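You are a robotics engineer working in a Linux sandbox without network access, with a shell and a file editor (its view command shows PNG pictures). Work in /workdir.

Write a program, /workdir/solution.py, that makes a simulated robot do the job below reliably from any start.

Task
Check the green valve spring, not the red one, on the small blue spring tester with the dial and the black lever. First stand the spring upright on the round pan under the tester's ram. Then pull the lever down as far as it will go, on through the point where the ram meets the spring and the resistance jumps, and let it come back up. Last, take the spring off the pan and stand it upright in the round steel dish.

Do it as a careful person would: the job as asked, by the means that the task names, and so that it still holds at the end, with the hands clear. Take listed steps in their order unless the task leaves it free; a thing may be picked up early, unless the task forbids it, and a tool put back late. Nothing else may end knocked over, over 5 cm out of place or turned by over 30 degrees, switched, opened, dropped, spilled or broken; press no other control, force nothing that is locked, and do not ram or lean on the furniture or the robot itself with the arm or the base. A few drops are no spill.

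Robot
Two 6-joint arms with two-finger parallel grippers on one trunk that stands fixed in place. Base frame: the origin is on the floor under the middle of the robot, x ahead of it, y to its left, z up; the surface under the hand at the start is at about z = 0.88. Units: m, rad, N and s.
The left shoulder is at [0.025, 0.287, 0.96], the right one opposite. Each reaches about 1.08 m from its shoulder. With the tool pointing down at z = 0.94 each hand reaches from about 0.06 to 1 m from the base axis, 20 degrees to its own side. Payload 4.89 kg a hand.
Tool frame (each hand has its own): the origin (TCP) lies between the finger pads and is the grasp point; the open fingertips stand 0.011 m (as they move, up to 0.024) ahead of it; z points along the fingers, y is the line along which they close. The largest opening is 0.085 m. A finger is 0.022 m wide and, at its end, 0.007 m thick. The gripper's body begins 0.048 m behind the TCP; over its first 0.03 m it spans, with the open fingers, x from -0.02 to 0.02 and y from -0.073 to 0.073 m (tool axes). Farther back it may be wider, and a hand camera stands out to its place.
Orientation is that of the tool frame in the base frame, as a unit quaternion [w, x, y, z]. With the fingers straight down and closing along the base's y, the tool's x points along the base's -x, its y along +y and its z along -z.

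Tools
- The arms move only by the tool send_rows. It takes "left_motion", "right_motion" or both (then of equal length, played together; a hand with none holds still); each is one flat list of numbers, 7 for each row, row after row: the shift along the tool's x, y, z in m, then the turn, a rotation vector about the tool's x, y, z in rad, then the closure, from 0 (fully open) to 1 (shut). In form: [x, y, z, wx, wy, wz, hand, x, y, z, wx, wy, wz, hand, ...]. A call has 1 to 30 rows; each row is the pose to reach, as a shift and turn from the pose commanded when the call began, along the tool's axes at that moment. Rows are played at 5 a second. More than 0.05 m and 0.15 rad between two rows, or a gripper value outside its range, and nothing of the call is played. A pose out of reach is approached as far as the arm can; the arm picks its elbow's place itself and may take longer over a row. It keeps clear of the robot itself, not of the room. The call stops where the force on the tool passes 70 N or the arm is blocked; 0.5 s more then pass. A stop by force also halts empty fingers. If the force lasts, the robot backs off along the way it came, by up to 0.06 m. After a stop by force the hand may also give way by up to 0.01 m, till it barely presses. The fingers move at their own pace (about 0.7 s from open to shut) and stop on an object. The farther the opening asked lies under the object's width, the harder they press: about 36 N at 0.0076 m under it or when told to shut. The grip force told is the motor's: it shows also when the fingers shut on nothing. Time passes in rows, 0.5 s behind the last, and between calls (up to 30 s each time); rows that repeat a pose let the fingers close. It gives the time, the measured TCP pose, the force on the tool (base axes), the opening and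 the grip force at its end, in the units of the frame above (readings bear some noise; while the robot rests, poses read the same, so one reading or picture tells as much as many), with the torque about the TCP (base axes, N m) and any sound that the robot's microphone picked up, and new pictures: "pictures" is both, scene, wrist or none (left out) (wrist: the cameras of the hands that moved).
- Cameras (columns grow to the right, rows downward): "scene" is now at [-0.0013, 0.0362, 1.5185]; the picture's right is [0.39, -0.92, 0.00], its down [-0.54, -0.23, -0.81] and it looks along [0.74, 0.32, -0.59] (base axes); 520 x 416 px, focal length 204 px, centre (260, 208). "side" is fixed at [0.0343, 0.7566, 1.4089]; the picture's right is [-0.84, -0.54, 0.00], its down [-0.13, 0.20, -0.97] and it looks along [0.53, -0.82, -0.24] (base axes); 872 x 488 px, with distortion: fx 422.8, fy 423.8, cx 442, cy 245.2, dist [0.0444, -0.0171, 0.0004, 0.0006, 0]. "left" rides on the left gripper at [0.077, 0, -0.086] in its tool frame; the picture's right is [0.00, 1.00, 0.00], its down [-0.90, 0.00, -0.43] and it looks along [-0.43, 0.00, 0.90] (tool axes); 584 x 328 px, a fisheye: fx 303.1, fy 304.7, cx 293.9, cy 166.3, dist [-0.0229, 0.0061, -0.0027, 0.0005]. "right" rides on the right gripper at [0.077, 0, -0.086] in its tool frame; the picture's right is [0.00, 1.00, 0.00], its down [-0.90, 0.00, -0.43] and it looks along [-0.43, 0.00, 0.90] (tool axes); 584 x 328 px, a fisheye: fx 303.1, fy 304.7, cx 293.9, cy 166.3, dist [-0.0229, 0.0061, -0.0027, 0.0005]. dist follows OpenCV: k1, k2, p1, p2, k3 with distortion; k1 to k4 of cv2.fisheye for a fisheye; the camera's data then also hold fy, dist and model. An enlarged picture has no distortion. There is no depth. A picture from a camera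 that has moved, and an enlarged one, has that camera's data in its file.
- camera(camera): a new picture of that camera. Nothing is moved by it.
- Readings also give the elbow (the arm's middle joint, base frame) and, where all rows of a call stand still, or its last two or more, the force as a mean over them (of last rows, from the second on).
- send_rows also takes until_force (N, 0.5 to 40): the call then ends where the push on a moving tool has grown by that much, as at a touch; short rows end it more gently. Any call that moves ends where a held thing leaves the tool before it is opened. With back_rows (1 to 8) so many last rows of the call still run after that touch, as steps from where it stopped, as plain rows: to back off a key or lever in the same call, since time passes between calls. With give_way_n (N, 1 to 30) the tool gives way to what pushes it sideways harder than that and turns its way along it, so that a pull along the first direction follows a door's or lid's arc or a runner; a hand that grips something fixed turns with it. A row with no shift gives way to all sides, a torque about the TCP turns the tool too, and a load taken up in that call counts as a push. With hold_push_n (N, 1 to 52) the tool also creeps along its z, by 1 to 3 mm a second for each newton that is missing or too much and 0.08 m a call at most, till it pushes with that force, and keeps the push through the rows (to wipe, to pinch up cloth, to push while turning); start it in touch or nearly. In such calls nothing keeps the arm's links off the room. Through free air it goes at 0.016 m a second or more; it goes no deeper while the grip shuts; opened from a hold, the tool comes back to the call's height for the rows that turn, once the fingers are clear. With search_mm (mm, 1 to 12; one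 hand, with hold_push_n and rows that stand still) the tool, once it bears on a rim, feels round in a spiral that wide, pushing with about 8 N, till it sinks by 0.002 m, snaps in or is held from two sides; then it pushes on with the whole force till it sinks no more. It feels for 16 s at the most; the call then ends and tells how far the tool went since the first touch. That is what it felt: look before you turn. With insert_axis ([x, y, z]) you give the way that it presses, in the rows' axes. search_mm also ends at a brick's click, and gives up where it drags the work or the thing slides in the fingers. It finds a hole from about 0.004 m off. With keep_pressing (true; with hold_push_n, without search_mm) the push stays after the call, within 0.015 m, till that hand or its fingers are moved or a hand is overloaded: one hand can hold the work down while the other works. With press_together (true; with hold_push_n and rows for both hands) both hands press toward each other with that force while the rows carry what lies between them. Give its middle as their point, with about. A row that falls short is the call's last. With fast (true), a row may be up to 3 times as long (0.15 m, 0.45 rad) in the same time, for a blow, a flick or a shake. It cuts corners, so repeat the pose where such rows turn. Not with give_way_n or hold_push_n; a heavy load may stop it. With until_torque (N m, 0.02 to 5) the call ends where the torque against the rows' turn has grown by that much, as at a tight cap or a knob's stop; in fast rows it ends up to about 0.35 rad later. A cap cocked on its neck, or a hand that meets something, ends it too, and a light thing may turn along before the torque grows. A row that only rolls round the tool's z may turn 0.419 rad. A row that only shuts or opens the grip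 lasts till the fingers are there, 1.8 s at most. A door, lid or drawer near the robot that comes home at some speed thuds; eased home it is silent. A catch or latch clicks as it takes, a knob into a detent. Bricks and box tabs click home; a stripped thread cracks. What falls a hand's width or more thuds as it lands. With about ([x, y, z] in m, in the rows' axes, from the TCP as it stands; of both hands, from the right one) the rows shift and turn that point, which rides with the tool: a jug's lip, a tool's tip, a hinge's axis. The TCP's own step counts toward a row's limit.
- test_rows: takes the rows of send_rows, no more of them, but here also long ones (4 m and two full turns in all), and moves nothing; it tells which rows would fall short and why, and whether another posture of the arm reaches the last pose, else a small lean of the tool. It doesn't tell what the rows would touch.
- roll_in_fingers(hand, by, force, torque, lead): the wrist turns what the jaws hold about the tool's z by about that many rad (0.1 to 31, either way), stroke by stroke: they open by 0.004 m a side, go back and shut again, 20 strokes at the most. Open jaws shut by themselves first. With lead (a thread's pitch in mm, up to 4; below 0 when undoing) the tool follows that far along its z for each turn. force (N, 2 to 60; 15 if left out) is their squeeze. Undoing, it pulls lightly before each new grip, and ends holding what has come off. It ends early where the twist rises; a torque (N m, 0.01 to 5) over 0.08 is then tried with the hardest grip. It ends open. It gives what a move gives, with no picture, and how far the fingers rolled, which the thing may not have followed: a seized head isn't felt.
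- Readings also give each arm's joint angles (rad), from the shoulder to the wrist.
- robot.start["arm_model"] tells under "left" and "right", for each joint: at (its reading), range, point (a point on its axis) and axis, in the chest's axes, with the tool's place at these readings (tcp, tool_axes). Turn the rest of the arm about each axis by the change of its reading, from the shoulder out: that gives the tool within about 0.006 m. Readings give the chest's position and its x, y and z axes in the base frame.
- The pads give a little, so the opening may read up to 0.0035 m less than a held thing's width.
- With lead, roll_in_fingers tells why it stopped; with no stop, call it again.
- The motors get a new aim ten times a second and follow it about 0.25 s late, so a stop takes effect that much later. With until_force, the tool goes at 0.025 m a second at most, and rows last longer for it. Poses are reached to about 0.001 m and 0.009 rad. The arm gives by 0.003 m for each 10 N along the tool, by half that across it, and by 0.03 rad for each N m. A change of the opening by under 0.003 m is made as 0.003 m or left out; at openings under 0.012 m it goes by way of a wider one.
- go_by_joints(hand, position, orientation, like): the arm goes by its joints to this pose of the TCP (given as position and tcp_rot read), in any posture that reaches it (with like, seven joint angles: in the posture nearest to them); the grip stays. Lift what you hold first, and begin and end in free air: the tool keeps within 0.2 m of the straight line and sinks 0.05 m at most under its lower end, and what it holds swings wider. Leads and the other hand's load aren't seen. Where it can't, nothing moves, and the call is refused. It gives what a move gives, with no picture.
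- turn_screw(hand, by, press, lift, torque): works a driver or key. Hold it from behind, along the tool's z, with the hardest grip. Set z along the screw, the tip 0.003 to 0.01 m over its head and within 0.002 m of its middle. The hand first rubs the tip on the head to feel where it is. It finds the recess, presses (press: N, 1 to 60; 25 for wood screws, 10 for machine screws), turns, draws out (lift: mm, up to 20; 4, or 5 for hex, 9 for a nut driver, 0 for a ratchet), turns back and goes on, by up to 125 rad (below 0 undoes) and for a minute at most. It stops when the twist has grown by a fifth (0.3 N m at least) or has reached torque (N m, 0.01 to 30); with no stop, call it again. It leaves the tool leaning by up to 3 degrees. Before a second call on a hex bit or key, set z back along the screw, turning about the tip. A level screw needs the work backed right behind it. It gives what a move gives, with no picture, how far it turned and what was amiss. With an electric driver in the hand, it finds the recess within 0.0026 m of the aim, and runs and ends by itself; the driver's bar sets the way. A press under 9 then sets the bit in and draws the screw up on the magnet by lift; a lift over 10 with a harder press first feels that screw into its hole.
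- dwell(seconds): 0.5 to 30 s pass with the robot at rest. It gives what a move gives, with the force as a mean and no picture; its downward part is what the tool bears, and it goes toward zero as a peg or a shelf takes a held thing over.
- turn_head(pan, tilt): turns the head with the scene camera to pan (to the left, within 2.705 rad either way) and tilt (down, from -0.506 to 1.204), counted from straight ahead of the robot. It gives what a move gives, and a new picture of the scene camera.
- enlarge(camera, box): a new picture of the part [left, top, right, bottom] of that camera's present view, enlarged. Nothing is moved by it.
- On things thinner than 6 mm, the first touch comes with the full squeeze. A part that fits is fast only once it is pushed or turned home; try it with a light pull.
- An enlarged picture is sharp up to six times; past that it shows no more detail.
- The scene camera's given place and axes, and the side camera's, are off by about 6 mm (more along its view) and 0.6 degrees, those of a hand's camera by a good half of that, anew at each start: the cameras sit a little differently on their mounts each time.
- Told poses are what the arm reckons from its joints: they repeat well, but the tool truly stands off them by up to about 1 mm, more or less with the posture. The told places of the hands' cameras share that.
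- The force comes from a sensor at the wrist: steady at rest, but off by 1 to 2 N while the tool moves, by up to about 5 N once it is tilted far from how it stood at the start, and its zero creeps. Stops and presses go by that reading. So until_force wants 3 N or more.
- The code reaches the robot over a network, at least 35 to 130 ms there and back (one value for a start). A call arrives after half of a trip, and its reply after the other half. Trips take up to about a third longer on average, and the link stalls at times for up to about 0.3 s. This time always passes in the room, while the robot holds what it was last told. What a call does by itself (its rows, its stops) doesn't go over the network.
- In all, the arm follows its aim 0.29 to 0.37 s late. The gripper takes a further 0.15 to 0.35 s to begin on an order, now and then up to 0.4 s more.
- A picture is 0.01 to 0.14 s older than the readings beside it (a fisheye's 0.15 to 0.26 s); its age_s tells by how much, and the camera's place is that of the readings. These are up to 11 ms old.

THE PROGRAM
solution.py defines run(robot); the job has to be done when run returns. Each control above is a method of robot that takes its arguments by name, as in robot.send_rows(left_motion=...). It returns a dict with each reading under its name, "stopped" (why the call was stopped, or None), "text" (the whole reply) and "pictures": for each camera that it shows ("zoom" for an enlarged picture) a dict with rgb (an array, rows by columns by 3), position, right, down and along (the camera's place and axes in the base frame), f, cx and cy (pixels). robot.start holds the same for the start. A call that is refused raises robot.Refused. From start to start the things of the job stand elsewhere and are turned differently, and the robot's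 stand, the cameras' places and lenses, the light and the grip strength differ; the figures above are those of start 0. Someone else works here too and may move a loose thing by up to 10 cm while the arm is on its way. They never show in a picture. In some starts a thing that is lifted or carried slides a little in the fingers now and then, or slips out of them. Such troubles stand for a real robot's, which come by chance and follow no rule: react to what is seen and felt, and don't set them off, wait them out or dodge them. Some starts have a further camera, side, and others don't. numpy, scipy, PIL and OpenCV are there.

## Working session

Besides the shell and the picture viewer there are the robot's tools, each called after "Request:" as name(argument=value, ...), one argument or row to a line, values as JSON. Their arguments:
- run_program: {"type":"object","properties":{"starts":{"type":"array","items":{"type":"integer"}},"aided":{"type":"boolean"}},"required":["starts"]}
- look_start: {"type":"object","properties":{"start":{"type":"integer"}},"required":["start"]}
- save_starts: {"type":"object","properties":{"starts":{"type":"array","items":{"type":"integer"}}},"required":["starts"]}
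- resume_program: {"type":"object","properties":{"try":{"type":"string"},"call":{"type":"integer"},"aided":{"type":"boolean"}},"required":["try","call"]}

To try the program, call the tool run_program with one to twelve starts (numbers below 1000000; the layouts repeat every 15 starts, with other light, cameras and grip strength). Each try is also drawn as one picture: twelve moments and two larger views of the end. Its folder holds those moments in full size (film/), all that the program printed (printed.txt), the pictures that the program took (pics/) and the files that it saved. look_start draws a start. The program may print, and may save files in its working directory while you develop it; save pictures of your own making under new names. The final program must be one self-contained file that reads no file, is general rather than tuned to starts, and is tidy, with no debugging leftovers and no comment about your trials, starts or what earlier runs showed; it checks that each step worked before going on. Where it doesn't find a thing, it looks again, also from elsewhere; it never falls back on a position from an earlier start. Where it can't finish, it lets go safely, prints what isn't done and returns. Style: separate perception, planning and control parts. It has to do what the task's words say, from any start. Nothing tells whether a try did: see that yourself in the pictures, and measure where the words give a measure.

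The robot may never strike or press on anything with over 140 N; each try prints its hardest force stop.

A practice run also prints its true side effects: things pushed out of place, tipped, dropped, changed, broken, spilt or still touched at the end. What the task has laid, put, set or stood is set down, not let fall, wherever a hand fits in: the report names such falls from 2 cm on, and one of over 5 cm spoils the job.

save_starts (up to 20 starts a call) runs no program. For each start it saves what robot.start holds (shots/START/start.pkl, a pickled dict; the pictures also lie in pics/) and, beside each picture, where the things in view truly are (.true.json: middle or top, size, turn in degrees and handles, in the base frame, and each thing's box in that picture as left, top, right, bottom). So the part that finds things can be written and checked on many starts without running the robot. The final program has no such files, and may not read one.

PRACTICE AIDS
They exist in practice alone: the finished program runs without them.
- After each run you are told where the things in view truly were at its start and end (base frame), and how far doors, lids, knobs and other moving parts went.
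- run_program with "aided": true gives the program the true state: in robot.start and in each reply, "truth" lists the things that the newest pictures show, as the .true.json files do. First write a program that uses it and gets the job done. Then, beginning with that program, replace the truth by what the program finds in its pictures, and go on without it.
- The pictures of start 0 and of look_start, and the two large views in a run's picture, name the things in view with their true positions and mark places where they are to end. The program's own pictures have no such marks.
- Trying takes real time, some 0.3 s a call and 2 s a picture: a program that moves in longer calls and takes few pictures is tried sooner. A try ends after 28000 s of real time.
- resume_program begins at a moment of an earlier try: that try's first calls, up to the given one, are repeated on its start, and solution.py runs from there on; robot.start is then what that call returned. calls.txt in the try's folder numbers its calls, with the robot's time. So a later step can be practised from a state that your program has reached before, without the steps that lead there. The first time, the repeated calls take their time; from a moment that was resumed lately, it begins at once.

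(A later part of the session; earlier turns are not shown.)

Request:
run_program(
  starts=[130,131,132,133,134,135,136,137,138,139,140,141],
)

```text
start 130: the program ran to its end; ended at 256 s after 124 calls; force stops 0; side effects: none; picture: runs/023_start130/film.png
truly, at the start (base frame, m): valve spring middle [0.563, -0.043, 0.897], turned -5.0 degrees; spring tester pan top [0.755, -0.05, 0.965], turned -90.0 degrees; spring tester lever middle [0.696, -0.096, 1.235], turned to -0.0 degrees (shut 0.0, open 75.0); parts dish top [0.628, 0.147, 0.894], turned -126.0 degrees
truly, at the end (base frame, m): valve spring middle [0.635, 0.155, 0.911], turned 32.0 degrees; spring tester pan top [0.755, -0.05, 0.965], turned -90.0 degrees; spring tester lever middle [0.696, -0.096, 1.235], turned to -0.0 degrees (shut 0.0, open 75.0); parts dish top [0.628, 0.147, 0.894], turned -126.0 degrees
truly, parts that move: spring tester lever turns from 0 (shut) to 75 (open) degrees: -0 at the start, -0 to 74.9 on the way, -0 at the end; first spring retainer slides from 0 (shut) to 16 (open) mm: -0 at the start, -0 to 16 on the way, -0 at the end; second spring retainer slides from 0 (shut) to 16 (open) mm: -0 at the start, -0 to -0 on the way, -0 at the end; spring tester ram slides from 0 (shut) to 40 (open) mm: 0 at the start, 0 to 39.9 on the way, 0 at the end; bearing heater lid turns from 0 (shut) to 100 (open) degrees: -0 at the start, -0 to -0 on the way, -0 at the end; bearing heater switch turns from 0 (shut) to 90 (open) degrees: 0 at the start, 0 to 0 on the way, 0 at the end; spark test button slides from 0 (shut) to 4 (open) mm: -0 at the start, -0 to -0 on the way, -0 at the end; spark plug tester switch turns from 0 (shut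) to 90 (open) degrees: 0 at the start, 0 to 0 on the way, 0 at the end
Done: the spring was tested and stands in the dish.

start 131: the program ran to its end; ended at 252 s after 114 calls; force stops 0; side effects: none; picture: runs/023_start131/film.png
truly, at the start (base frame, m): valve spring middle [0.629, 0.057, 0.897], turned 155.0 degrees; spring tester pan top [0.755, -0.05, 0.965], turned -90.0 degrees; spring tester lever middle [0.696, -0.096, 1.235], turned to -0.0 degrees (shut 0.0, open 75.0); parts dish top [0.579, 0.176, 0.894], turned -4.0 degrees
truly, at the end (base frame, m): valve spring middle [0.587, 0.183, 0.911], turned 174.0 degrees; spring tester pan top [0.755, -0.05, 0.965], turned -90.0 degrees; spring tester lever middle [0.696, -0.096, 1.235], turned to -0.0 degrees (shut 0.0, open 75.0); parts dish top [0.579, 0.176, 0.894], turned -4.0 degrees
truly, parts that move: spring tester lever turns from 0 (shut) to 75 (open) degrees: -0 at the start, -0 to 74.9 on the way, -0 at the end; spring tester ram slides from 0 (shut) to 40 (open) mm: 0 at the start, 0 to 39.9 on the way, 0 at the end; second spring retainer slides from 0 (shut) to 16 (open) mm: -0 at the start, -0 to -0 on the way, -0 at the end; first spring retainer slides from 0 (shut) to 16 (open) mm: -0 at the start, -0 to 16 on the way, -0 at the end; bearing heater lid turns from 0 (shut) to 100 (open) degrees: -0 at the start, -0 to -0 on the way, -0 at the end; spark test button slides from 0 (shut) to 4 (open) mm: -0 at the start, -0 to -0 on the way, -0 at the end; spark plug tester switch turns from 0 (shut) to 90 (open) degrees: 0 at the start, 0 to 0 on the way, 0 at the end; spark plug tester hood turns from 0 (shut) to 100 (open) degrees: -0 at the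 start, -0 to -0 on the way, -0 at the end
Done: the spring was tested and stands in the dish.

start 132: the program ran to its end; ended at 668 s after 274 calls; force stops 0; side effects: valve spring was let fall 5 cm into its place; picture: runs/023_start132/film.png
truly, at the start (base frame, m): valve spring middle [0.668, -0.323, 0.897], turned 83.0 degrees; spring tester pan top [0.755, -0.05, 0.965], turned -90.0 degrees; spring tester lever middle [0.696, -0.096, 1.235], turned to -0.0 degrees (shut 0.0, open 75.0); parts dish top [0.551, 0.085, 0.894], turned 27.0 degrees
truly, at the end (base frame, m): valve spring middle [0.559, 0.082, 0.911], turned 120.0 degrees; spring tester pan top [0.755, -0.05, 0.965], turned -90.0 degrees; spring tester lever middle [0.696, -0.096, 1.235], turned to -0.0 degrees (shut 0.0, open 75.0); parts dish top [0.551, 0.085, 0.894], turned 27.0 degrees
truly, parts that move: spring tester lever turns from 0 (shut) to 75 (open) degrees: -0 at the start, -0 to 75 on the way, -0 at the end; spring tester ram slides from 0 (shut) to 40 (open) mm: 0 at the start, 0 to 40 on the way, 0 at the end; first spring retainer slides from 0 (shut) to 16 (open) mm: -0 at the start, -0 to 16 on the way, -0 at the end; second spring retainer slides from 0 (shut) to 16 (open) mm: -0 at the start, -0 to -0 on the way, -0 at the end; bearing heater lid turns from 0 (shut) to 100 (open) degrees: -0 at the start, -0 to -0 on the way, -0 at the end; bearing heater switch turns from 0 (shut) to 90 (open) degrees: 0 at the start, 0 to 0 on the way, 0 at the end; spark test button slides from 0 (shut) to 4 (open) mm: -0 at the start, -0 to -0 on the way, -0 at the end; spark plug tester hood turns from 0 (shut) to 100 (open) degrees: -0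 at the start, -0 to -0 on the way, -0 at the end
Setback: stopped in row 4 (right hand): the held thing left the tool; the commanded pose is now the measured one
Setback: stopped in row 1 (right hand): the held thing left the tool; the commanded pose is now the measured one
Setback: stopped in row 7 (right hand): the held thing left the tool; the commanded pose is now the measured one
Done: the spring was tested and stands in the dish.

start 133: the program ran to its end; ended at 294 s after 141 calls; force stops 0; side effects: none; picture: runs/023_start133/film.png
truly, at the start (base frame, m): valve spring middle [0.535, -0.256, 0.897], turned -72.0 degrees; spring tester pan top [0.755, -0.05, 0.965], turned -90.0 degrees; spring tester lever middle [0.696, -0.096, 1.235], turned to -0.0 degrees (shut 0.0, open 75.0); parts dish top [0.557, 0.171, 0.894], turned 66.0 degrees
truly, at the end (base frame, m): valve spring middle [0.565, 0.18, 0.911], turned -12.0 degrees; spring tester pan top [0.755, -0.05, 0.965], turned -90.0 degrees; spring tester lever middle [0.696, -0.096, 1.235], turned to -0.0 degrees (shut 0.0, open 75.0); parts dish top [0.557, 0.171, 0.894], turned 67.0 degrees
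truly, parts that move: spring tester lever turns from 0 (shut) to 75 (open) degrees: -0 at the start, -0 to 74.9 on the way, -0 at the end; spring tester ram slides from 0 (shut) to 40 (open) mm: 0 at the start, 0 to 40 on the way, 0 at the end; first spring retainer slides from 0 (shut) to 16 (open) mm: -0 at the start, -0 to 16 on the way, -0 at the end; second spring retainer slides from 0 (shut) to 16 (open) mm: -0 at the start, -0 to -0 on the way, -0 at the end; bearing heater lid turns from 0 (shut) to 100 (open) degrees: -0 at the start, -0 to -0 on the way, -0 at the end; bearing heater switch turns from 0 (shut) to 90 (open) degrees: 0 at the start, 0 to 0 on the way, 0 at the end; spark test button slides from 0 (shut) to 4 (open) mm: -0 at the start, -0 to -0 on the way, -0 at the end; spark plug tester hood turns from 0 (shut) to 100 (open) degrees: -0 at the start, -0 to -0 on the way, -0 at the end
Done: the spring was tested and stands in the dish.

start 134: the program ran to its end; ended at 231 s after 116 calls; force stops 0; side effects: none; picture: runs/023_start134/film.png
truly, at the start (base frame, m): valve spring middle [0.697, -0.18, 0.897], turned -51.0 degrees; spring tester pan top [0.755, -0.05, 0.965], turned -90.0 degrees; spring tester lever middle [0.696, -0.096, 1.235], turned to -0.0 degrees (shut 0.0, open 75.0); parts dish top [0.518, 0.147, 0.894], turned -118.0 degrees
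truly, at the end (base frame, m): valve spring middle [0.525, 0.154, 0.911], turned -1.0 degrees; spring tester pan top [0.755, -0.05, 0.965], turned -90.0 degrees; spring tester lever middle [0.696, -0.096, 1.235], turned to -0.0 degrees (shut 0.0, open 75.0); parts dish top [0.518, 0.147, 0.894], turned -118.0 degrees
truly, parts that move: spring tester lever turns from 0 (shut) to 75 (open) degrees: -0 at the start, -0 to 75 on the way, -0 at the end; spring tester ram slides from 0 (shut) to 40 (open) mm: 0 at the start, 0 to 40 on the way, 0 at the end; first spring retainer slides from 0 (shut) to 16 (open) mm: -0 at the start, -0 to 16 on the way, -0 at the end; second spring retainer slides from 0 (shut) to 16 (open) mm: -0 at the start, -0 to -0 on the way, -0 at the end; bearing heater lid turns from 0 (shut) to 100 (open) degrees: -0 at the start, -0 to -0 on the way, -0 at the end; bearing heater switch turns from 0 (shut) to 90 (open) degrees: 0 at the start, 0 to 0 on the way, 0 at the end; spark test button slides from 0 (shut) to 4 (open) mm: -0 at the start, -0 to -0 on the way, -0 at the end; spark plug tester hood turns from 0 (shut) to 100 (open) degrees: -0 at the start, -0 to -0 on the way, -0 at the end
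Done: the spring was tested and stands in the dish.

start 135: the program ran to its end; ended at 258 s after 118 calls; force stops 0; side effects: none; picture: runs/023_start135/film.png
truly, at the start (base frame, m): valve spring middle [0.58, -0.05, 0.897], turned -159.0 degrees; spring tester pan top [0.705, 0.1, 0.965], turned -90.0 degrees; spring tester lever middle [0.646, 0.054, 1.235], turned to -0.0 degrees (shut 0.0, open 75.0); parts dish top [0.548, 0.186, 0.894], turned 57.0 degrees
truly, at the end (base frame, m): valve spring middle [0.572, 0.17, 0.911], turned -131.0 degrees; spring tester pan top [0.705, 0.1, 0.965], turned -90.0 degrees; spring tester lever middle [0.646, 0.054, 1.235], turned to -0.0 degrees (shut 0.0, open 75.0); parts dish top [0.548, 0.186, 0.894], turned 57.0 degrees
truly, parts that move: spring tester lever turns from 0 (shut) to 75 (open) degrees: -0 at the start, -0 to 74.9 on the way, -0 at the end; spring tester ram slides from 0 (shut) to 40 (open) mm: 0 at the start, 0 to 39.9 on the way, 0 at the end; first spring retainer slides from 0 (shut) to 16 (open) mm: -0 at the start, -0 to 16 on the way, -0 at the end; second spring retainer slides from 0 (shut) to 16 (open) mm: -0 at the start, -0 to -0 on the way, -0 at the end; spark test button slides from 0 (shut) to 4 (open) mm: -0 at the start, -0 to -0 on the way, -0 at the end; spark plug tester switch turns from 0 (shut) to 90 (open) degrees: 0 at the start, 0 to 0 on the way, 0 at the end; spark plug tester hood turns from 0 (shut) to 100 (open) degrees: -0 at the start, -0 to -0 on the way, -0 at the end; plug cleaning button slides from 0 (shut) to 4 (open) mm: -0 at the start, -0 to -0 on the way, -0 at the end
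Done: the spring was tested and stands in the dish.

start 136: the program ran to its end; ended at 299 s after 142 calls; force stops 0; side effects: none; picture: runs/023_start136/film.png
truly, at the start (base frame, m): valve spring middle [0.624, -0.144, 0.897], turned -59.0 degrees; spring tester pan top [0.755, -0.05, 0.965], turned -90.0 degrees; spring tester lever middle [0.696, -0.096, 1.235], turned to -0.0 degrees (shut 0.0, open 75.0); parts dish top [0.587, 0.121, 0.894], turned 27.0 degrees
truly, at the end (base frame, m): valve spring middle [0.589, 0.123, 0.911], turned -22.0 degrees; spring tester pan top [0.755, -0.05, 0.965], turned -90.0 degrees; spring tester lever middle [0.696, -0.096, 1.235], turned to -0.0 degrees (shut 0.0, open 75.0); parts dish top [0.587, 0.121, 0.894], turned 27.0 degrees
truly, parts that move: spring tester lever turns from 0 (shut) to 75 (open) degrees: -0 at the start, -0 to 74.9 on the way, -0 at the end; spring tester ram slides from 0 (shut) to 40 (open) mm: 0 at the start, 0 to 39.9 on the way, 0 at the end; first spring retainer slides from 0 (shut) to 16 (open) mm: -0 at the start, -0 to 16 on the way, -0 at the end; second spring retainer slides from 0 (shut) to 16 (open) mm: -0 at the start, -0 to -0 on the way, -0 at the end; spark test button slides from 0 (shut) to 4 (open) mm: -0 at the start, -0 to -0 on the way, -0 at the end; bearing heater lid turns from 0 (shut) to 100 (open) degrees: -0 at the start, -0 to -0 on the way, -0 at the end; bearing heater switch turns from 0 (shut) to 90 (open) degrees: 0 at the start, 0 to 0 on the way, 0 at the end; spark plug tester switch turns from 0 (shut) to 90 (open) degrees: 0 at the start, 0 to 0 on the way, 0 at the end
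Done: the spring was tested and stands in the dish.

start 137: the program ran to its end; ended at 616 s after 236 calls; force stops 0; side effects: none; picture: runs/023_start137/film.png
truly, at the start (base frame, m): valve spring middle [0.574, -0.129, 0.897], turned -161.0 degrees; spring tester pan top [0.755, -0.05, 0.965], turned -90.0 degrees; spring tester lever middle [0.696, -0.096, 1.235], turned to -0.0 degrees (shut 0.0, open 75.0); parts dish top [0.59, 0.014, 0.894], turned 110.0 degrees
truly, at the end (base frame, m): valve spring middle [0.601, 0.015, 0.911], turned -160.0 degrees; spring tester pan top [0.755, -0.05, 0.965], turned -90.0 degrees; spring tester lever middle [0.696, -0.096, 1.235], turned to -0.0 degrees (shut 0.0, open 75.0); parts dish top [0.59, 0.014, 0.894], turned 110.0 degrees
truly, parts that move: spring tester lever turns from 0 (shut) to 75 (open) degrees: -0 at the start, -0 to 74.9 on the way, -0 at the end; first spring retainer slides from 0 (shut) to 16 (open) mm: -0 at the start, -0 to 16 on the way, -0 at the end; spring tester ram slides from 0 (shut) to 40 (open) mm: 0 at the start, 0 to 39.9 on the way, 0 at the end; second spring retainer slides from 0 (shut) to 16 (open) mm: -0 at the start, -0 to -0 on the way, -0 at the end; spark test button slides from 0 (shut) to 4 (open) mm: -0 at the start, -0 to -0 on the way, -0 at the end; bearing heater lid turns from 0 (shut) to 100 (open) degrees: -0 at the start, -0 to -0 on the way, -0 at the end; bearing heater switch turns from 0 (shut) to 90 (open) degrees: 0 at the start, 0 to 0 on the way, 0 at the end; spark plug tester hood turns from 0 (shut) to 100 (open) degrees: -0 at the start, -0 to -0 on the way, -0 at the end
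Setback: the fingers did not close on the spring
Done: the spring was tested and stands in the dish.

start 138: the program ran to its end; ended at 686 s after 282 calls; force stops 0; side effects: none; picture: runs/023_start138/film.png
truly, at the start (base frame, m): valve spring middle [0.739, -0.222, 0.897], turned -130.0 degrees; spring tester pan top [0.755, -0.1, 0.965], turned -90.0 degrees; spring tester lever middle [0.696, -0.146, 1.235], turned to -0.0 degrees (shut 0.0, open 75.0); parts dish top [0.545, 0.029, 0.894], turned 18.0 degrees
truly, at the end (base frame, m): valve spring middle [0.555, 0.038, 0.911], turned -1.0 degrees; spring tester pan top [0.755, -0.1, 0.965], turned -90.0 degrees; spring tester lever middle [0.696, -0.146, 1.235], turned to -0.0 degrees (shut 0.0, open 75.0); parts dish top [0.545, 0.029, 0.894], turned 18.0 degrees
truly, parts that move: spring tester lever turns from 0 (shut) to 75 (open) degrees: -0 at the start, -0 to 75 on the way, -0 at the end; spring tester ram slides from 0 (shut) to 40 (open) mm: 0 at the start, 0 to 40 on the way, 0 at the end; first spring retainer slides from 0 (shut) to 16 (open) mm: -0 at the start, -0 to 16 on the way, -0 at the end; second spring retainer slides from 0 (shut) to 16 (open) mm: -0 at the start, -0 to -0 on the way, -0 at the end; spark test button slides from 0 (shut) to 4 (open) mm: -0 at the start, -0 to -0 on the way, -0 at the end; bearing heater lid turns from 0 (shut) to 100 (open) degrees: -0 at the start, -0 to -0 on the way, -0 at the end; bearing heater switch turns from 0 (shut) to 90 (open) degrees: 0 at the start, 0 to 0 on the way, 0 at the end; spark plug tester hood turns from 0 (shut) to 100 (open) degrees: -0 at the start, -0 to -0 on the way,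 -0 at the end
Setback: stopped in row 4 (right hand): the held thing left the tool; the commanded pose is now the measured one
Setback: stopped in row 12 (right hand): the held thing left the tool; the commanded pose is now the measured one
Setback: stopped in row 19 (right hand): the held thing left the tool; the commanded pose is now the measured one
Done: the spring was tested and stands in the dish.

start 139: the program ran to its end; ended at 254 s after 117 calls; force stops 0; side effects: none; picture: runs/023_start139/film.png
truly, at the start (base frame, m): valve spring middle [0.534, -0.211, 0.897], turned 8.0 degrees; spring tester pan top [0.755, -0.1, 0.965], turned -90.0 degrees; spring tester lever middle [0.696, -0.146, 1.235], turned to -0.0 degrees (shut 0.0, open 75.0); parts dish top [0.587, -0.087, 0.894], turned 164.0 degrees
truly, at the end (base frame, m): valve spring middle [0.597, -0.091, 0.911], turned -2.0 degrees; spring tester pan top [0.755, -0.1, 0.965], turned -90.0 degrees; spring tester lever middle [0.696, -0.146, 1.235], turned to -0.0 degrees (shut 0.0, open 75.0); parts dish top [0.587, -0.087, 0.894], turned 164.0 degrees
truly, parts that move: spring tester lever turns from 0 (shut) to 75 (open) degrees: -0 at the start, -0 to 74.8 on the way, -0 at the end; first spring retainer slides from 0 (shut) to 16 (open) mm: -0 at the start, -0 to 16 on the way, -0 at the end; spring tester ram slides from 0 (shut) to 40 (open) mm: 0 at the start, 0 to 39.9 on the way, 0 at the end; second spring retainer slides from 0 (shut) to 16 (open) mm: -0 at the start, -0 to -0 on the way, -0 at the end; spark test button slides from 0 (shut) to 4 (open) mm: -0 at the start, -0 to -0 on the way, -0 at the end; bearing heater lid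 turns from 0 (shut) to 100 (open) degrees: -0 at the start, -0 to -0 on the way, -0 at the end; bearing heater switch turns from 0 (shut) to 90 (open) degrees: 0 at the start, 0 to 0 on the way, 0 at the end; spark plug tester hood turns from 0 (shut) to 100 (open) degrees: -0 at the start, -0 to -0 on the way, -0 at the end
Done: the spring was tested and stands in the dish.

start 140: the program ran to its end; ended at 267 s after 117 calls; force stops 0; side effects: none; picture: runs/023_start140/film.png
truly, at the start (base frame, m): valve spring middle [0.502, -0.095, 0.897], turned -30.0 degrees; spring tester pan top [0.705, 0.1, 0.965], turned -90.0 degrees; spring tester lever middle [0.646, 0.054, 1.235], turned to -0.0 degrees (shut 0.0, open 75.0); parts dish top [0.606, 0.281, 0.894], turned -89.0 degrees
truly, at the end (base frame, m): valve spring middle [0.615, 0.28, 0.911], turned 8.0 degrees; spring tester pan top [0.705, 0.1, 0.965], turned -90.0 degrees; spring tester lever middle [0.646, 0.054, 1.235], turned to -0.0 degrees (shut 0.0, open 75.0); parts dish top [0.606, 0.281, 0.894], turned -89.0 degrees
truly, parts that move: spring tester lever turns from 0 (shut) to 75 (open) degrees: -0 at the start, -0 to 75 on the way, -0 at the end; spring tester ram slides from 0 (shut) to 40 (open) mm: 0 at the start, 0 to 40 on the way, 0 at the end; first spring retainer slides from 0 (shut) to 16 (open) mm: -0 at the start, -0 to 16 on the way, -0 at the end; spark test button slides from 0 (shut) to 4 (open) mm: -0 at the start, -0 to -0 on the way, -0 at the end; spark plug tester switch turns from 0 (shut) to 90 (open) degrees: 0 at the start, 0 to 0 on the way, 0 at the end; spark plug tester hood turns from 0 (shut) to 100 (open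) degrees: -0 at the start, -0 to -0 on the way, -0 at the end; plug cleaning button slides from 0 (shut) to 4 (open) mm: -0 at the start, -0 to -0 on the way, -0 at the end; second spring retainer slides from 0 (shut) to 16 (open) mm: -0 at the start, -0 to -0 on the way, -0 at the end
Done: the spring was tested and stands in the dish.

start 141: the program ran to its end; ended at 256 s after 119 calls; force stops 0; side effects: none; picture: runs/023_start141/film.png
truly, at the start (base frame, m): valve spring middle [0.383, -0.634, 0.897], turned 133.0 degrees; spring tester pan top [0.569, -0.569, 0.965], turned -135.0 degrees; spring tester lever middle [0.495, -0.56, 1.235], turned to -0.0 degrees (shut 0.0, open 75.0); parts dish top [0.511, -0.322, 0.894], turned 3.0 degrees
truly, at the end (base frame, m): valve spring middle [0.523, -0.323, 0.911], turned -150.0 degrees; spring tester pan top [0.569, -0.569, 0.965], turned -135.0 degrees; spring tester lever middle [0.495, -0.56, 1.235], turned to -0.0 degrees (shut 0.0, open 75.0); parts dish top [0.511, -0.322, 0.894], turned 3.0 degrees
truly, parts that move: spring tester lever turns from 0 (shut) to 75 (open) degrees: -0 at the start, -0 to 75 on the way, -0 at the end; spring tester ram slides from 0 (shut) to 40 (open) mm: 0 at the start, 0 to 40 on the way, 0 at the end; second spring retainer slides from 0 (shut) to 16 (open) mm: -0 at the start, -0 to -0 on the way, -0 at the end; first spring retainer slides from 0 (shut) to 16 (open) mm: -0 at the start, -0 to 16 on the way, -0 at the end; spark test button slides from 0 (shut) to 4 (open) mm: -0 at the start, -0 to -0 on the way, -0 at the end; bearing heater lid turns from 0 (shut) to 100 (open) degrees: -0 at the start, -0 to -0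 on the way, -0 at the end; bearing heater switch turns from 0 (shut) to 90 (open) degrees: 0 at the start, 0 to 0 on the way, 0 at the end; spark plug tester switch turns from 0 (shut) to 90 (open) degrees: 0 at the start, 0 to 0 on the way, 0 at the end
Done: the spring was tested and stands in the dish.
```

```bash
cd /workdir; ls runs | tail -20; grep -v "aim\|travel" runs/023_start132/log.txt | cut -c1-200 | tail -150
```

```text
019_start114
019_start115
019_start116
019_start117
019_start118
019_start119
019_start120
019_start126
023_start130
023_start131
023_start132
023_start133
023_start134
023_start135
023_start136
023_start137
023_start138
023_start139
023_start140
023_start141
[  3   0.0]  see#3 scene G (array([ 0.666, -0.319,  0.902]), 1) R [ 0.588 -0.369  0.902] D [0.551 0.09  0.899]
[ 22  24.7] pads [-0.9708  1.21    3.521 ] 0.88
[ 22  24.7]  see#10 scene G - R - D [0.551 0.086 0.896]
[ 22  24.7]  see#14 scene G - R - D [0.551 0.086 0.896]
[ 22  24.7]  see#18 scene G (array([ 0.666, -0.322,  0.899]), 1) R - D [0.551 0.086 0.896]
[ 22  24.7]  see#22 scene G (array([ 0.672, -0.326,  0.899]), 1) R [ 0.589 -0.375  0.899] D [0.551 0.086 0.896]
[ 22  24.7]  see#9 right G - R - D -
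[ 22  24.7]  see#13 right G (array([ 0.669, -0.323,  0.899]), 1) R - D -
[ 22  24.7]  see#17 right G (array([ 0.668, -0.321,  0.899]), 1) R [ 0.59  -0.372  0.899] D [0.55  0.084 0.896]
[ 22  24.7]  see#21 right G - R - D [0.552 0.083 0.896]
[ 22  24.7] survey True right tester [ 0.756  -0.0496  0.8823] yaw 0.34 mount [-0.0011  0.0014  0.0033 -0.003  -0.0039  0.004 ]
[ 22  24.7] transfer 3.0s ('at [ 0.664 -0.322  0.915] z [ 0.63  0.11 -0.77] y [ 0.17 -0.98  0.  ] open 56 worth 11.7 q5 -1.3', False)
[ 25  46.7]  see#25 right G (array([ 0.667, -0.323,  0.899]), 1) R [ 0.59  -0.374  0.899] D -
[ 27  51.0]  see#27 right G - R - D -
[ 27  51.0] by outline True
[ 30  55.5]  see#30 right G - R - D -
[ 30  55.5] by outline True
[ 31  57.7] clasp True 0.0341 23.0 F [-0.5  0.3  1.2]
[ 35  63.0]  see#35 right G - R - D -
[ 35  63.0] HELD NOT SEEN
[ 35  63.0] grip True c [-6.9  0.  14.7] pitch 50.1 true [] w 0.0341
[ 35  63.0] unload 0.3s at [ 0.593 -0.232  0.915] z [ 0.6   0.22 -0.77] y [ 0.34 -0.94  0.  ] open 56 worth 16.4 q5 -1.3
[ 36  63.0] STOP stopped in row 4 (right hand): the held thing left the tool; the commanded pose is now the
[ 36  65.8] move miss (array([-0.0002, -0.0004,  0.0003]), array([0.0025, 0.0004, 0.0003])) [0.  0.3 1. ] [-0.035  0.124  1.754 -0.604 -1.332 -0.302] 
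[ 37  68.6] Setback: stopped in row 4 (right hand): the held thing left the tool; the commanded pose is now the measured one
[ 39  70.8]  see#39 right G (array([ 0.611, -0.25 ,  0.9  ]), 0) R [ 0.583 -0.378  0.9  ] D -
[ 41  75.2]  see#41 right G (array([ 0.618, -0.258,  0.9  ]), 0) R [ 0.589 -0.372  0.899] D -
[ 41  75.2] transfer 0.5s ('at [ 0.608 -0.249  0.914] z [ 0.26 -0.25 -0.93] y [0.69 0.72 0.  ] open 56 worth 3.1 q5 1.9', True)
[ 45  89.4]  see#45 right G (array([ 0.618, -0.257,  0.9  ]), 0) R [ 0.59  -0.374  0.899] D -
[ 47  94.4]  see#47 right G (array([ 0.618, -0.257,  0.9  ]), 0) R [ 0.589 -0.373  0.899] D -
[ 50 103.4]  see#50 right G (array([ 0.617, -0.252,  0.9  ]), 0) R [ 0.604 -0.362  0.9  ] D -
[ 53 112.2] transfer 0.4s ('at [ 0.608 -0.243  0.914] z [ 0.26 -0.25 -0.93] y [0.69 0.72 0.  ] open 56 worth 10.8 q5 1.9', True)
[ 55 113.7]  see#55 right G (array([ 0.618, -0.257,  0.9  ]), 0) R [ 0.589 -0.372  0.899] D -
[ 57 119.6]  see#57 right G (array([ 0.618, -0.257,  0.9  ]), 0) R [ 0.589 -0.373  0.899] D -
[ 60 128.3]  see#60 right G (array([ 0.618, -0.253,  0.9  ]), 0) R [ 0.603 -0.35   0.9  ] D -
[ 61 132.7] clasp True 0.0359 22.4 F [-0.1  0.4 -0.5]
[ 65 138.2]  see#65 right G - R [ 0.589 -0.373  0.899] D -
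[ 65 138.2] grip True c [-5.3  0.  16.6] pitch 20.9 true [] w 0.0359
[ 65 138.2] unload 0.2s at [ 0.749 -0.061  0.995] z [ 0.46  0.81 -0.36] y [ 0.87 -0.49  0.  ] open 56 worth 10.4 q5 0.5
[ 68 145.6]  see#68 right G - R - D -
[ 68 145.6] grip False c [-11.4   0.   23.7] pitch 20.8 true [] w 0.0359
[ 68 145.6] unload 0.2s at [ 0.747 -0.065  1.003] z [ 0.46  0.81 -0.36] y [ 0.87 -0.49  0.  ] open 56 worth 13.1 q5 0.5
[ 70 148.7]  see#70 right G - R - D -
[ 70 148.7] grip True c [-11.5   0.   23.8] pitch 20.8 true [] w 0.0359
[ 72 153.7]  see#72 right G - R - D -
[ 72 153.7] grip True c [-11.8   0.   24.2] pitch 20.7 true [] w 0.0359
[ 74 157.7] STOP stopped in row 8 (right hand): the force on the tool changed by as much as was asked; the 
[ 74 160.0] feel True left 33.9 F [0.4 0.6 2.6] T [-0.22  0.18  0.02]
[ 79 167.0]  see#79 right G (array([ 0.755, -0.05 ,  0.984]), 1) R - D -
[ 79 167.0] lever 0.8s at [ 0.671 -0.098  1.278] z [-0.13  0.78 -0.61] y [0.71 0.5  0.5 ] open 56 worth 35.7 q5 0.7
[ 83 183.1] clasp True 0.0252 22.5 F [-4.3 -3.4  0.5]
[117 248.9] lever at 1.2
[118 248.9]  see#118 right G (array([ 0.756, -0.05 ,  0.984]), 1) R - D -
[118 248.9] transfer 1.3s ('at [ 0.748 -0.051  1.001] z [ 0.93  0.16 -0.34] y [ 0.17 -0.98  0.  ] open 56 worth 6.0 q5 -1.8', True)
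[121 257.8]  see#121 right G (array([ 0.755, -0.05 ,  0.984]), 1) R - D -
[123 264.4]  see#123 right G (array([ 0.755, -0.05 ,  0.984]), 1) R - D -
[126 272.1]  see#126 right G (array([ 0.754, -0.05 ,  0.984]), 1) R - D -
[127 279.3] clasp True 0.0343 22.7 F [0.4 0.9 1.4]
[131 284.8]  see#131 right G - R - D -
[131 284.8] grip True c [-12.5   0.   12.7] pitch 19.9 true [] w 0.0343
[131 284.8] unload 0.4s at [0.554 0.087 0.929] z [ 0.47  0.81 -0.34] y [ 0.87 -0.5   0.  ] open 56 worth 11.9 q5 -0.9
[133 288.8]  see#133 right G - R - D -
[133 288.8] grip False c [-19.9   0.   18.7] pitch 22.5 true [] w 0.0341
[133 288.8] unload 0.4s at [0.553 0.085 0.939] z [ 0.46  0.8  -0.38] y [ 0.87 -0.5   0.  ] open 56 worth 20.3 q5 -0.9
[134 288.8] STOP stopped in row 1 (right hand): the held thing left the tool; the commanded pose is now the
[134 292.5] move miss (array([ 0.0004,  0.0004, -0.    ]), array([ 0.0002,  0.0049, -0.0017])) [1.4 0.2 0.9] [ 0.332  0.276  1.747 -0.056 -0.922 -0.323] 
[135 294.1] Setback: stopped in row 1 (right hand): the held thing left the tool; the commanded pose is now the measured one
[137 296.0]  see#137 right G (array([0.597, 0.07 , 0.914]), 0) R - D -
[139 301.6]  see#139 right G (array([0.591, 0.071, 0.914]), 0) R - D [0.549 0.084 0.896]
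[139 301.6] transfer 1.7s ('at [0.574 0.088 0.93 ] z [-0.  0. -1.] y [0.71 0.7  0.  ] open 44 worth 4.2 q5 1.6', False)
[145 320.3]  see#145 right G (array([0.577, 0.073, 0.914]), 0) R - D [0.552 0.085 0.896]
[145 320.3] transfer 1.8s ('at [0.571 0.067 0.93 ] z [ 0.  0. -1.] y [ 0.7  -0.72  0.  ] open 44 worth 6.2 q5 1.6', False)
[148 331.3]  see#148 right G (array([0.58 , 0.073, 0.914]), 0) R - D [0.551 0.085 0.896]
[150 336.8]  see#150 right G (array([0.563, 0.058, 0.913]), 1) R - D -
[151 340.4] transfer 2.0s ('at [0.561 0.06  0.93 ] z [ 0.21 -0.37 -0.91] y [-0.87 -0.5   0.  ] open 56 worth 10.9 q5 2.0', True)
[157 362.7]  see#157 right G (array([0.573, 0.074, 0.914]), 0) R - D [0.551 0.085 0.896]
[157 362.7] transfer 1.7s ('at [0.579 0.078 0.928] z [ 0.  0. -1.] y [-0.61  0.79 -0.  ] open 44 worth 7.3 q5 1.6', False)
[160 373.2]  see#160 right G (array([0.575, 0.071, 0.914]), 0) R - D [0.552 0.084 0.896]
[162 378.2]  see#162 right G (array([0.571, 0.069, 0.914]), 0) R - D -
[165 384.4]  see#165 right G (array([0.573, 0.067, 0.914]), 0) R - D -
[166 389.0] clasp True 0.0359 23.3 F [ 0.3  0.1 -0.3]
[168 390.0] STOP stopped in row 7 (right hand): the held thing left the tool; the commanded pose is now the
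[168 392.0] move miss (array([-0.0003, -0.0003,  0.0002]), array([-0.0025,  0.0013, -0.    ])) [ 0.1  0.2 -1. ] [ 0.579  0.559  1.246  1.806  1.578 -0.075] 
[168 392.0] Setback: stopped in row 7 (right hand): the held thing left the tool; the commanded pose is now the measured one
[171 396.1]  see#171 right G (array([0.571, 0.072, 0.914]), 0) R - D [0.551 0.085 0.896]
[176 412.1]  see#176 right G (array([0.569, 0.068, 0.914]), 0) R - D [0.549 0.084 0.896]
[176 412.1] transfer 2.3s ('at [0.578 0.078 0.928] z [-0.24 -0.26 -0.93] y [ 0.74 -0.67  0.  ] open 44 worth -4.7 q5 1.6', False)
[181 430.2]  see#181 right G (array([0.575, 0.076, 0.914]), 0) R [ 0.61  -0.359  0.9  ] D -
[181 430.2] transfer 1.4s ('at [0.576 0.077 0.928] z [ 0.26  0.25 -0.93] y [-0.7   0.72 -0.  ] open 44 worth 3.7 q5 1.5', False)
[184 444.9]  see#184 right G (array([0.569, 0.066, 0.914]), 0) R [0.815 0.405 0.9  ] D -
[184 444.9] transfer 2.8s ('at [0.562 0.082 0.928] z [ 0.25 -0.23 -0.94] y [-0.68 -0.74 -0.  ] open 70 worth 11.6 q5 1.9', False)
[187 457.1]  see#187 right G (array([0.572, 0.072, 0.914]), 0) R - D [0.551 0.086 0.896]
[189 461.0]  see#189 right G (array([0.573, 0.074, 0.914]), 0) R - D -
[192 467.9]  see#192 right G (array([0.573, 0.073, 0.914]), 0) R - D -
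[193 471.9] clasp True 0.0416 22.4 F [-0.2  0.1  2.9]
[197 477.4]  see#197 right G - R - D -
[197 477.4] grip True c [12.   7.2 19.6] pitch -0.0 true [] w 0.0416
[197 477.4] unload 0.3s at [ 0.556 -0.111  0.923] z [-0.   -0.5  -0.87] y [ 1. -0. -0.] open 70 worth 19.1 q5 2.0
[202 495.1]  see#202 right G - R - D -
[202 495.1] grip True c [12.   7.2 19.6] pitch -0.0 true [] w 0.0411
[204 498.1]  see#204 right G - R - D -
[204 498.1] grip True c [12.   7.2 19.6] pitch -0.0 true [] w 0.0411
[207 504.5] STOP stopped in row 18 (right hand): the force on the tool changed by as much as was asked; the
[207 508.7] feel True left 38.3 F [ 0.1  1.1 -1.7] T [-0.29  0.02 -0.02]
[213 516.9]  see#213 right G (array([ 0.569, -0.106,  0.9  ]), 0) R [ 0.588 -0.372  0.899] D -
[217 530.3]  see#217 right G (array([ 0.568, -0.109,  0.9  ]), 0) R - D [0.549 0.083 0.896]
[217 530.3] transfer 1.8s ('at [ 0.551 -0.109  0.912] z [ 0.57 -0.   -0.82] y [0. 1. 0.] open 56 worth 6.1 q5 -1.8', True)
[221 544.9]  see#221 right G (array([ 0.565, -0.109,  0.9  ]), 0) R - D -
[223 549.6]  see#223 right G (array([ 0.564, -0.107,  0.9  ]), 0) R - D -
[226 556.0]  see#226 right G (array([ 0.552, -0.109,  0.9  ]), 0) R - D -
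[229 563.7] transfer 1.6s ('at [ 0.535 -0.109  0.912] z [ 0.57  0.01 -0.82] y [-0.01  1.    0.  ] open 56 worth 7.9 q5 -1.8', True)
[231 566.4]  see#231 right G (array([ 0.565, -0.109,  0.9  ]), 0) R - D -
[231 566.4] transfer 1.7s ('at [ 0.549 -0.108  0.912] z [ 0.57 -0.03 -0.82] y [0.05 1.   0.  ] open 56 worth 8.3 q5 -1.9', True)
[233 570.9]  see#233 right G (array([ 0.565, -0.107,  0.9  ]), 0) R - D -
[235 575.9]  see#235 right G (array([ 0.563, -0.109,  0.9  ]), 0) R - D -
[238 582.4]  see#238 right G (array([ 0.546, -0.105,  0.9  ]), 0) R - D -
[241 590.0] transfer 1.7s ('at [ 0.53  -0.106  0.912] z [ 0.57  0.01 -0.82] y [-0.01  1.    0.  ] open 56 worth 7.9 q5 -1.8', True)
[243 592.7]  see#243 right G (array([ 0.566, -0.109,  0.9  ]), 0) R - D -
[243 592.7] transfer 1.8s ('at [ 0.549 -0.108  0.912] z [ 0.57 -0.02 -0.82] y [0.04 1.   0.  ] open 56 worth 8.3 q5 -1.9', True)
[245 597.7]  see#245 right G (array([ 0.565, -0.108,  0.9  ]), 0) R - D -
[247 602.5]  see#247 right G (array([ 0.564, -0.109,  0.9  ]), 0) R - D -
[250 608.5]  see#250 right G (array([ 0.537, -0.109,  0.9  ]), 0) R - D -
[251 612.7] clasp True 0.0359 22.9 F [-0.3  0.7  1. ]
[255 618.0]  see#255 right G - R - D -
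[255 618.0] grip True c [-6.5  0.  18.8] pitch 35.2 true [] w 0.0359
[255 618.0] unload 0.6s at [0.551 0.077 0.929] z [ 0.71  0.41 -0.58] y [ 0.5  -0.87  0.  ] open 56 worth 18.3 q5 -1.7
[258 626.0]  see#258 right G - R [0.847 0.369 0.9  ] D -
[258 626.0] grip False c [-10.8   0.   28.3] pitch 34.6 true [] w 0.0359
[258 626.0] unload 0.6s at [0.546 0.074 0.938] z [ 0.71  0.41 -0.57] y [ 0.5  -0.87  0.  ] open 56 worth 20.7 q5 -1.7
[260 630.0]  see#260 right G - R - D [0.549 0.084 0.896]
[260 630.0] grip True c [-10.6   0.   27.9] pitch 34.5 true [] w 0.0359
[262 634.4]  see#262 right G - R - D [0.549 0.084 0.896]
[262 634.4] grip True c [-10.8   0.   28.2] pitch 34.5 true [] w 0.0359
[265 640.5] STOP stopped in row 24 (right hand): the force on the tool changed by as much as was asked; the
[265 645.9] feel True left 31.3 F [-0.2  0.8  1.9] T [-0.15  0.16 -0.15]
[271 654.2]  see#271 right G (array([0.559, 0.082, 0.913]), 1) R - D -
[274 668.2] Done: the spring was tested and stands in the dish.
[274 668.2] END
```

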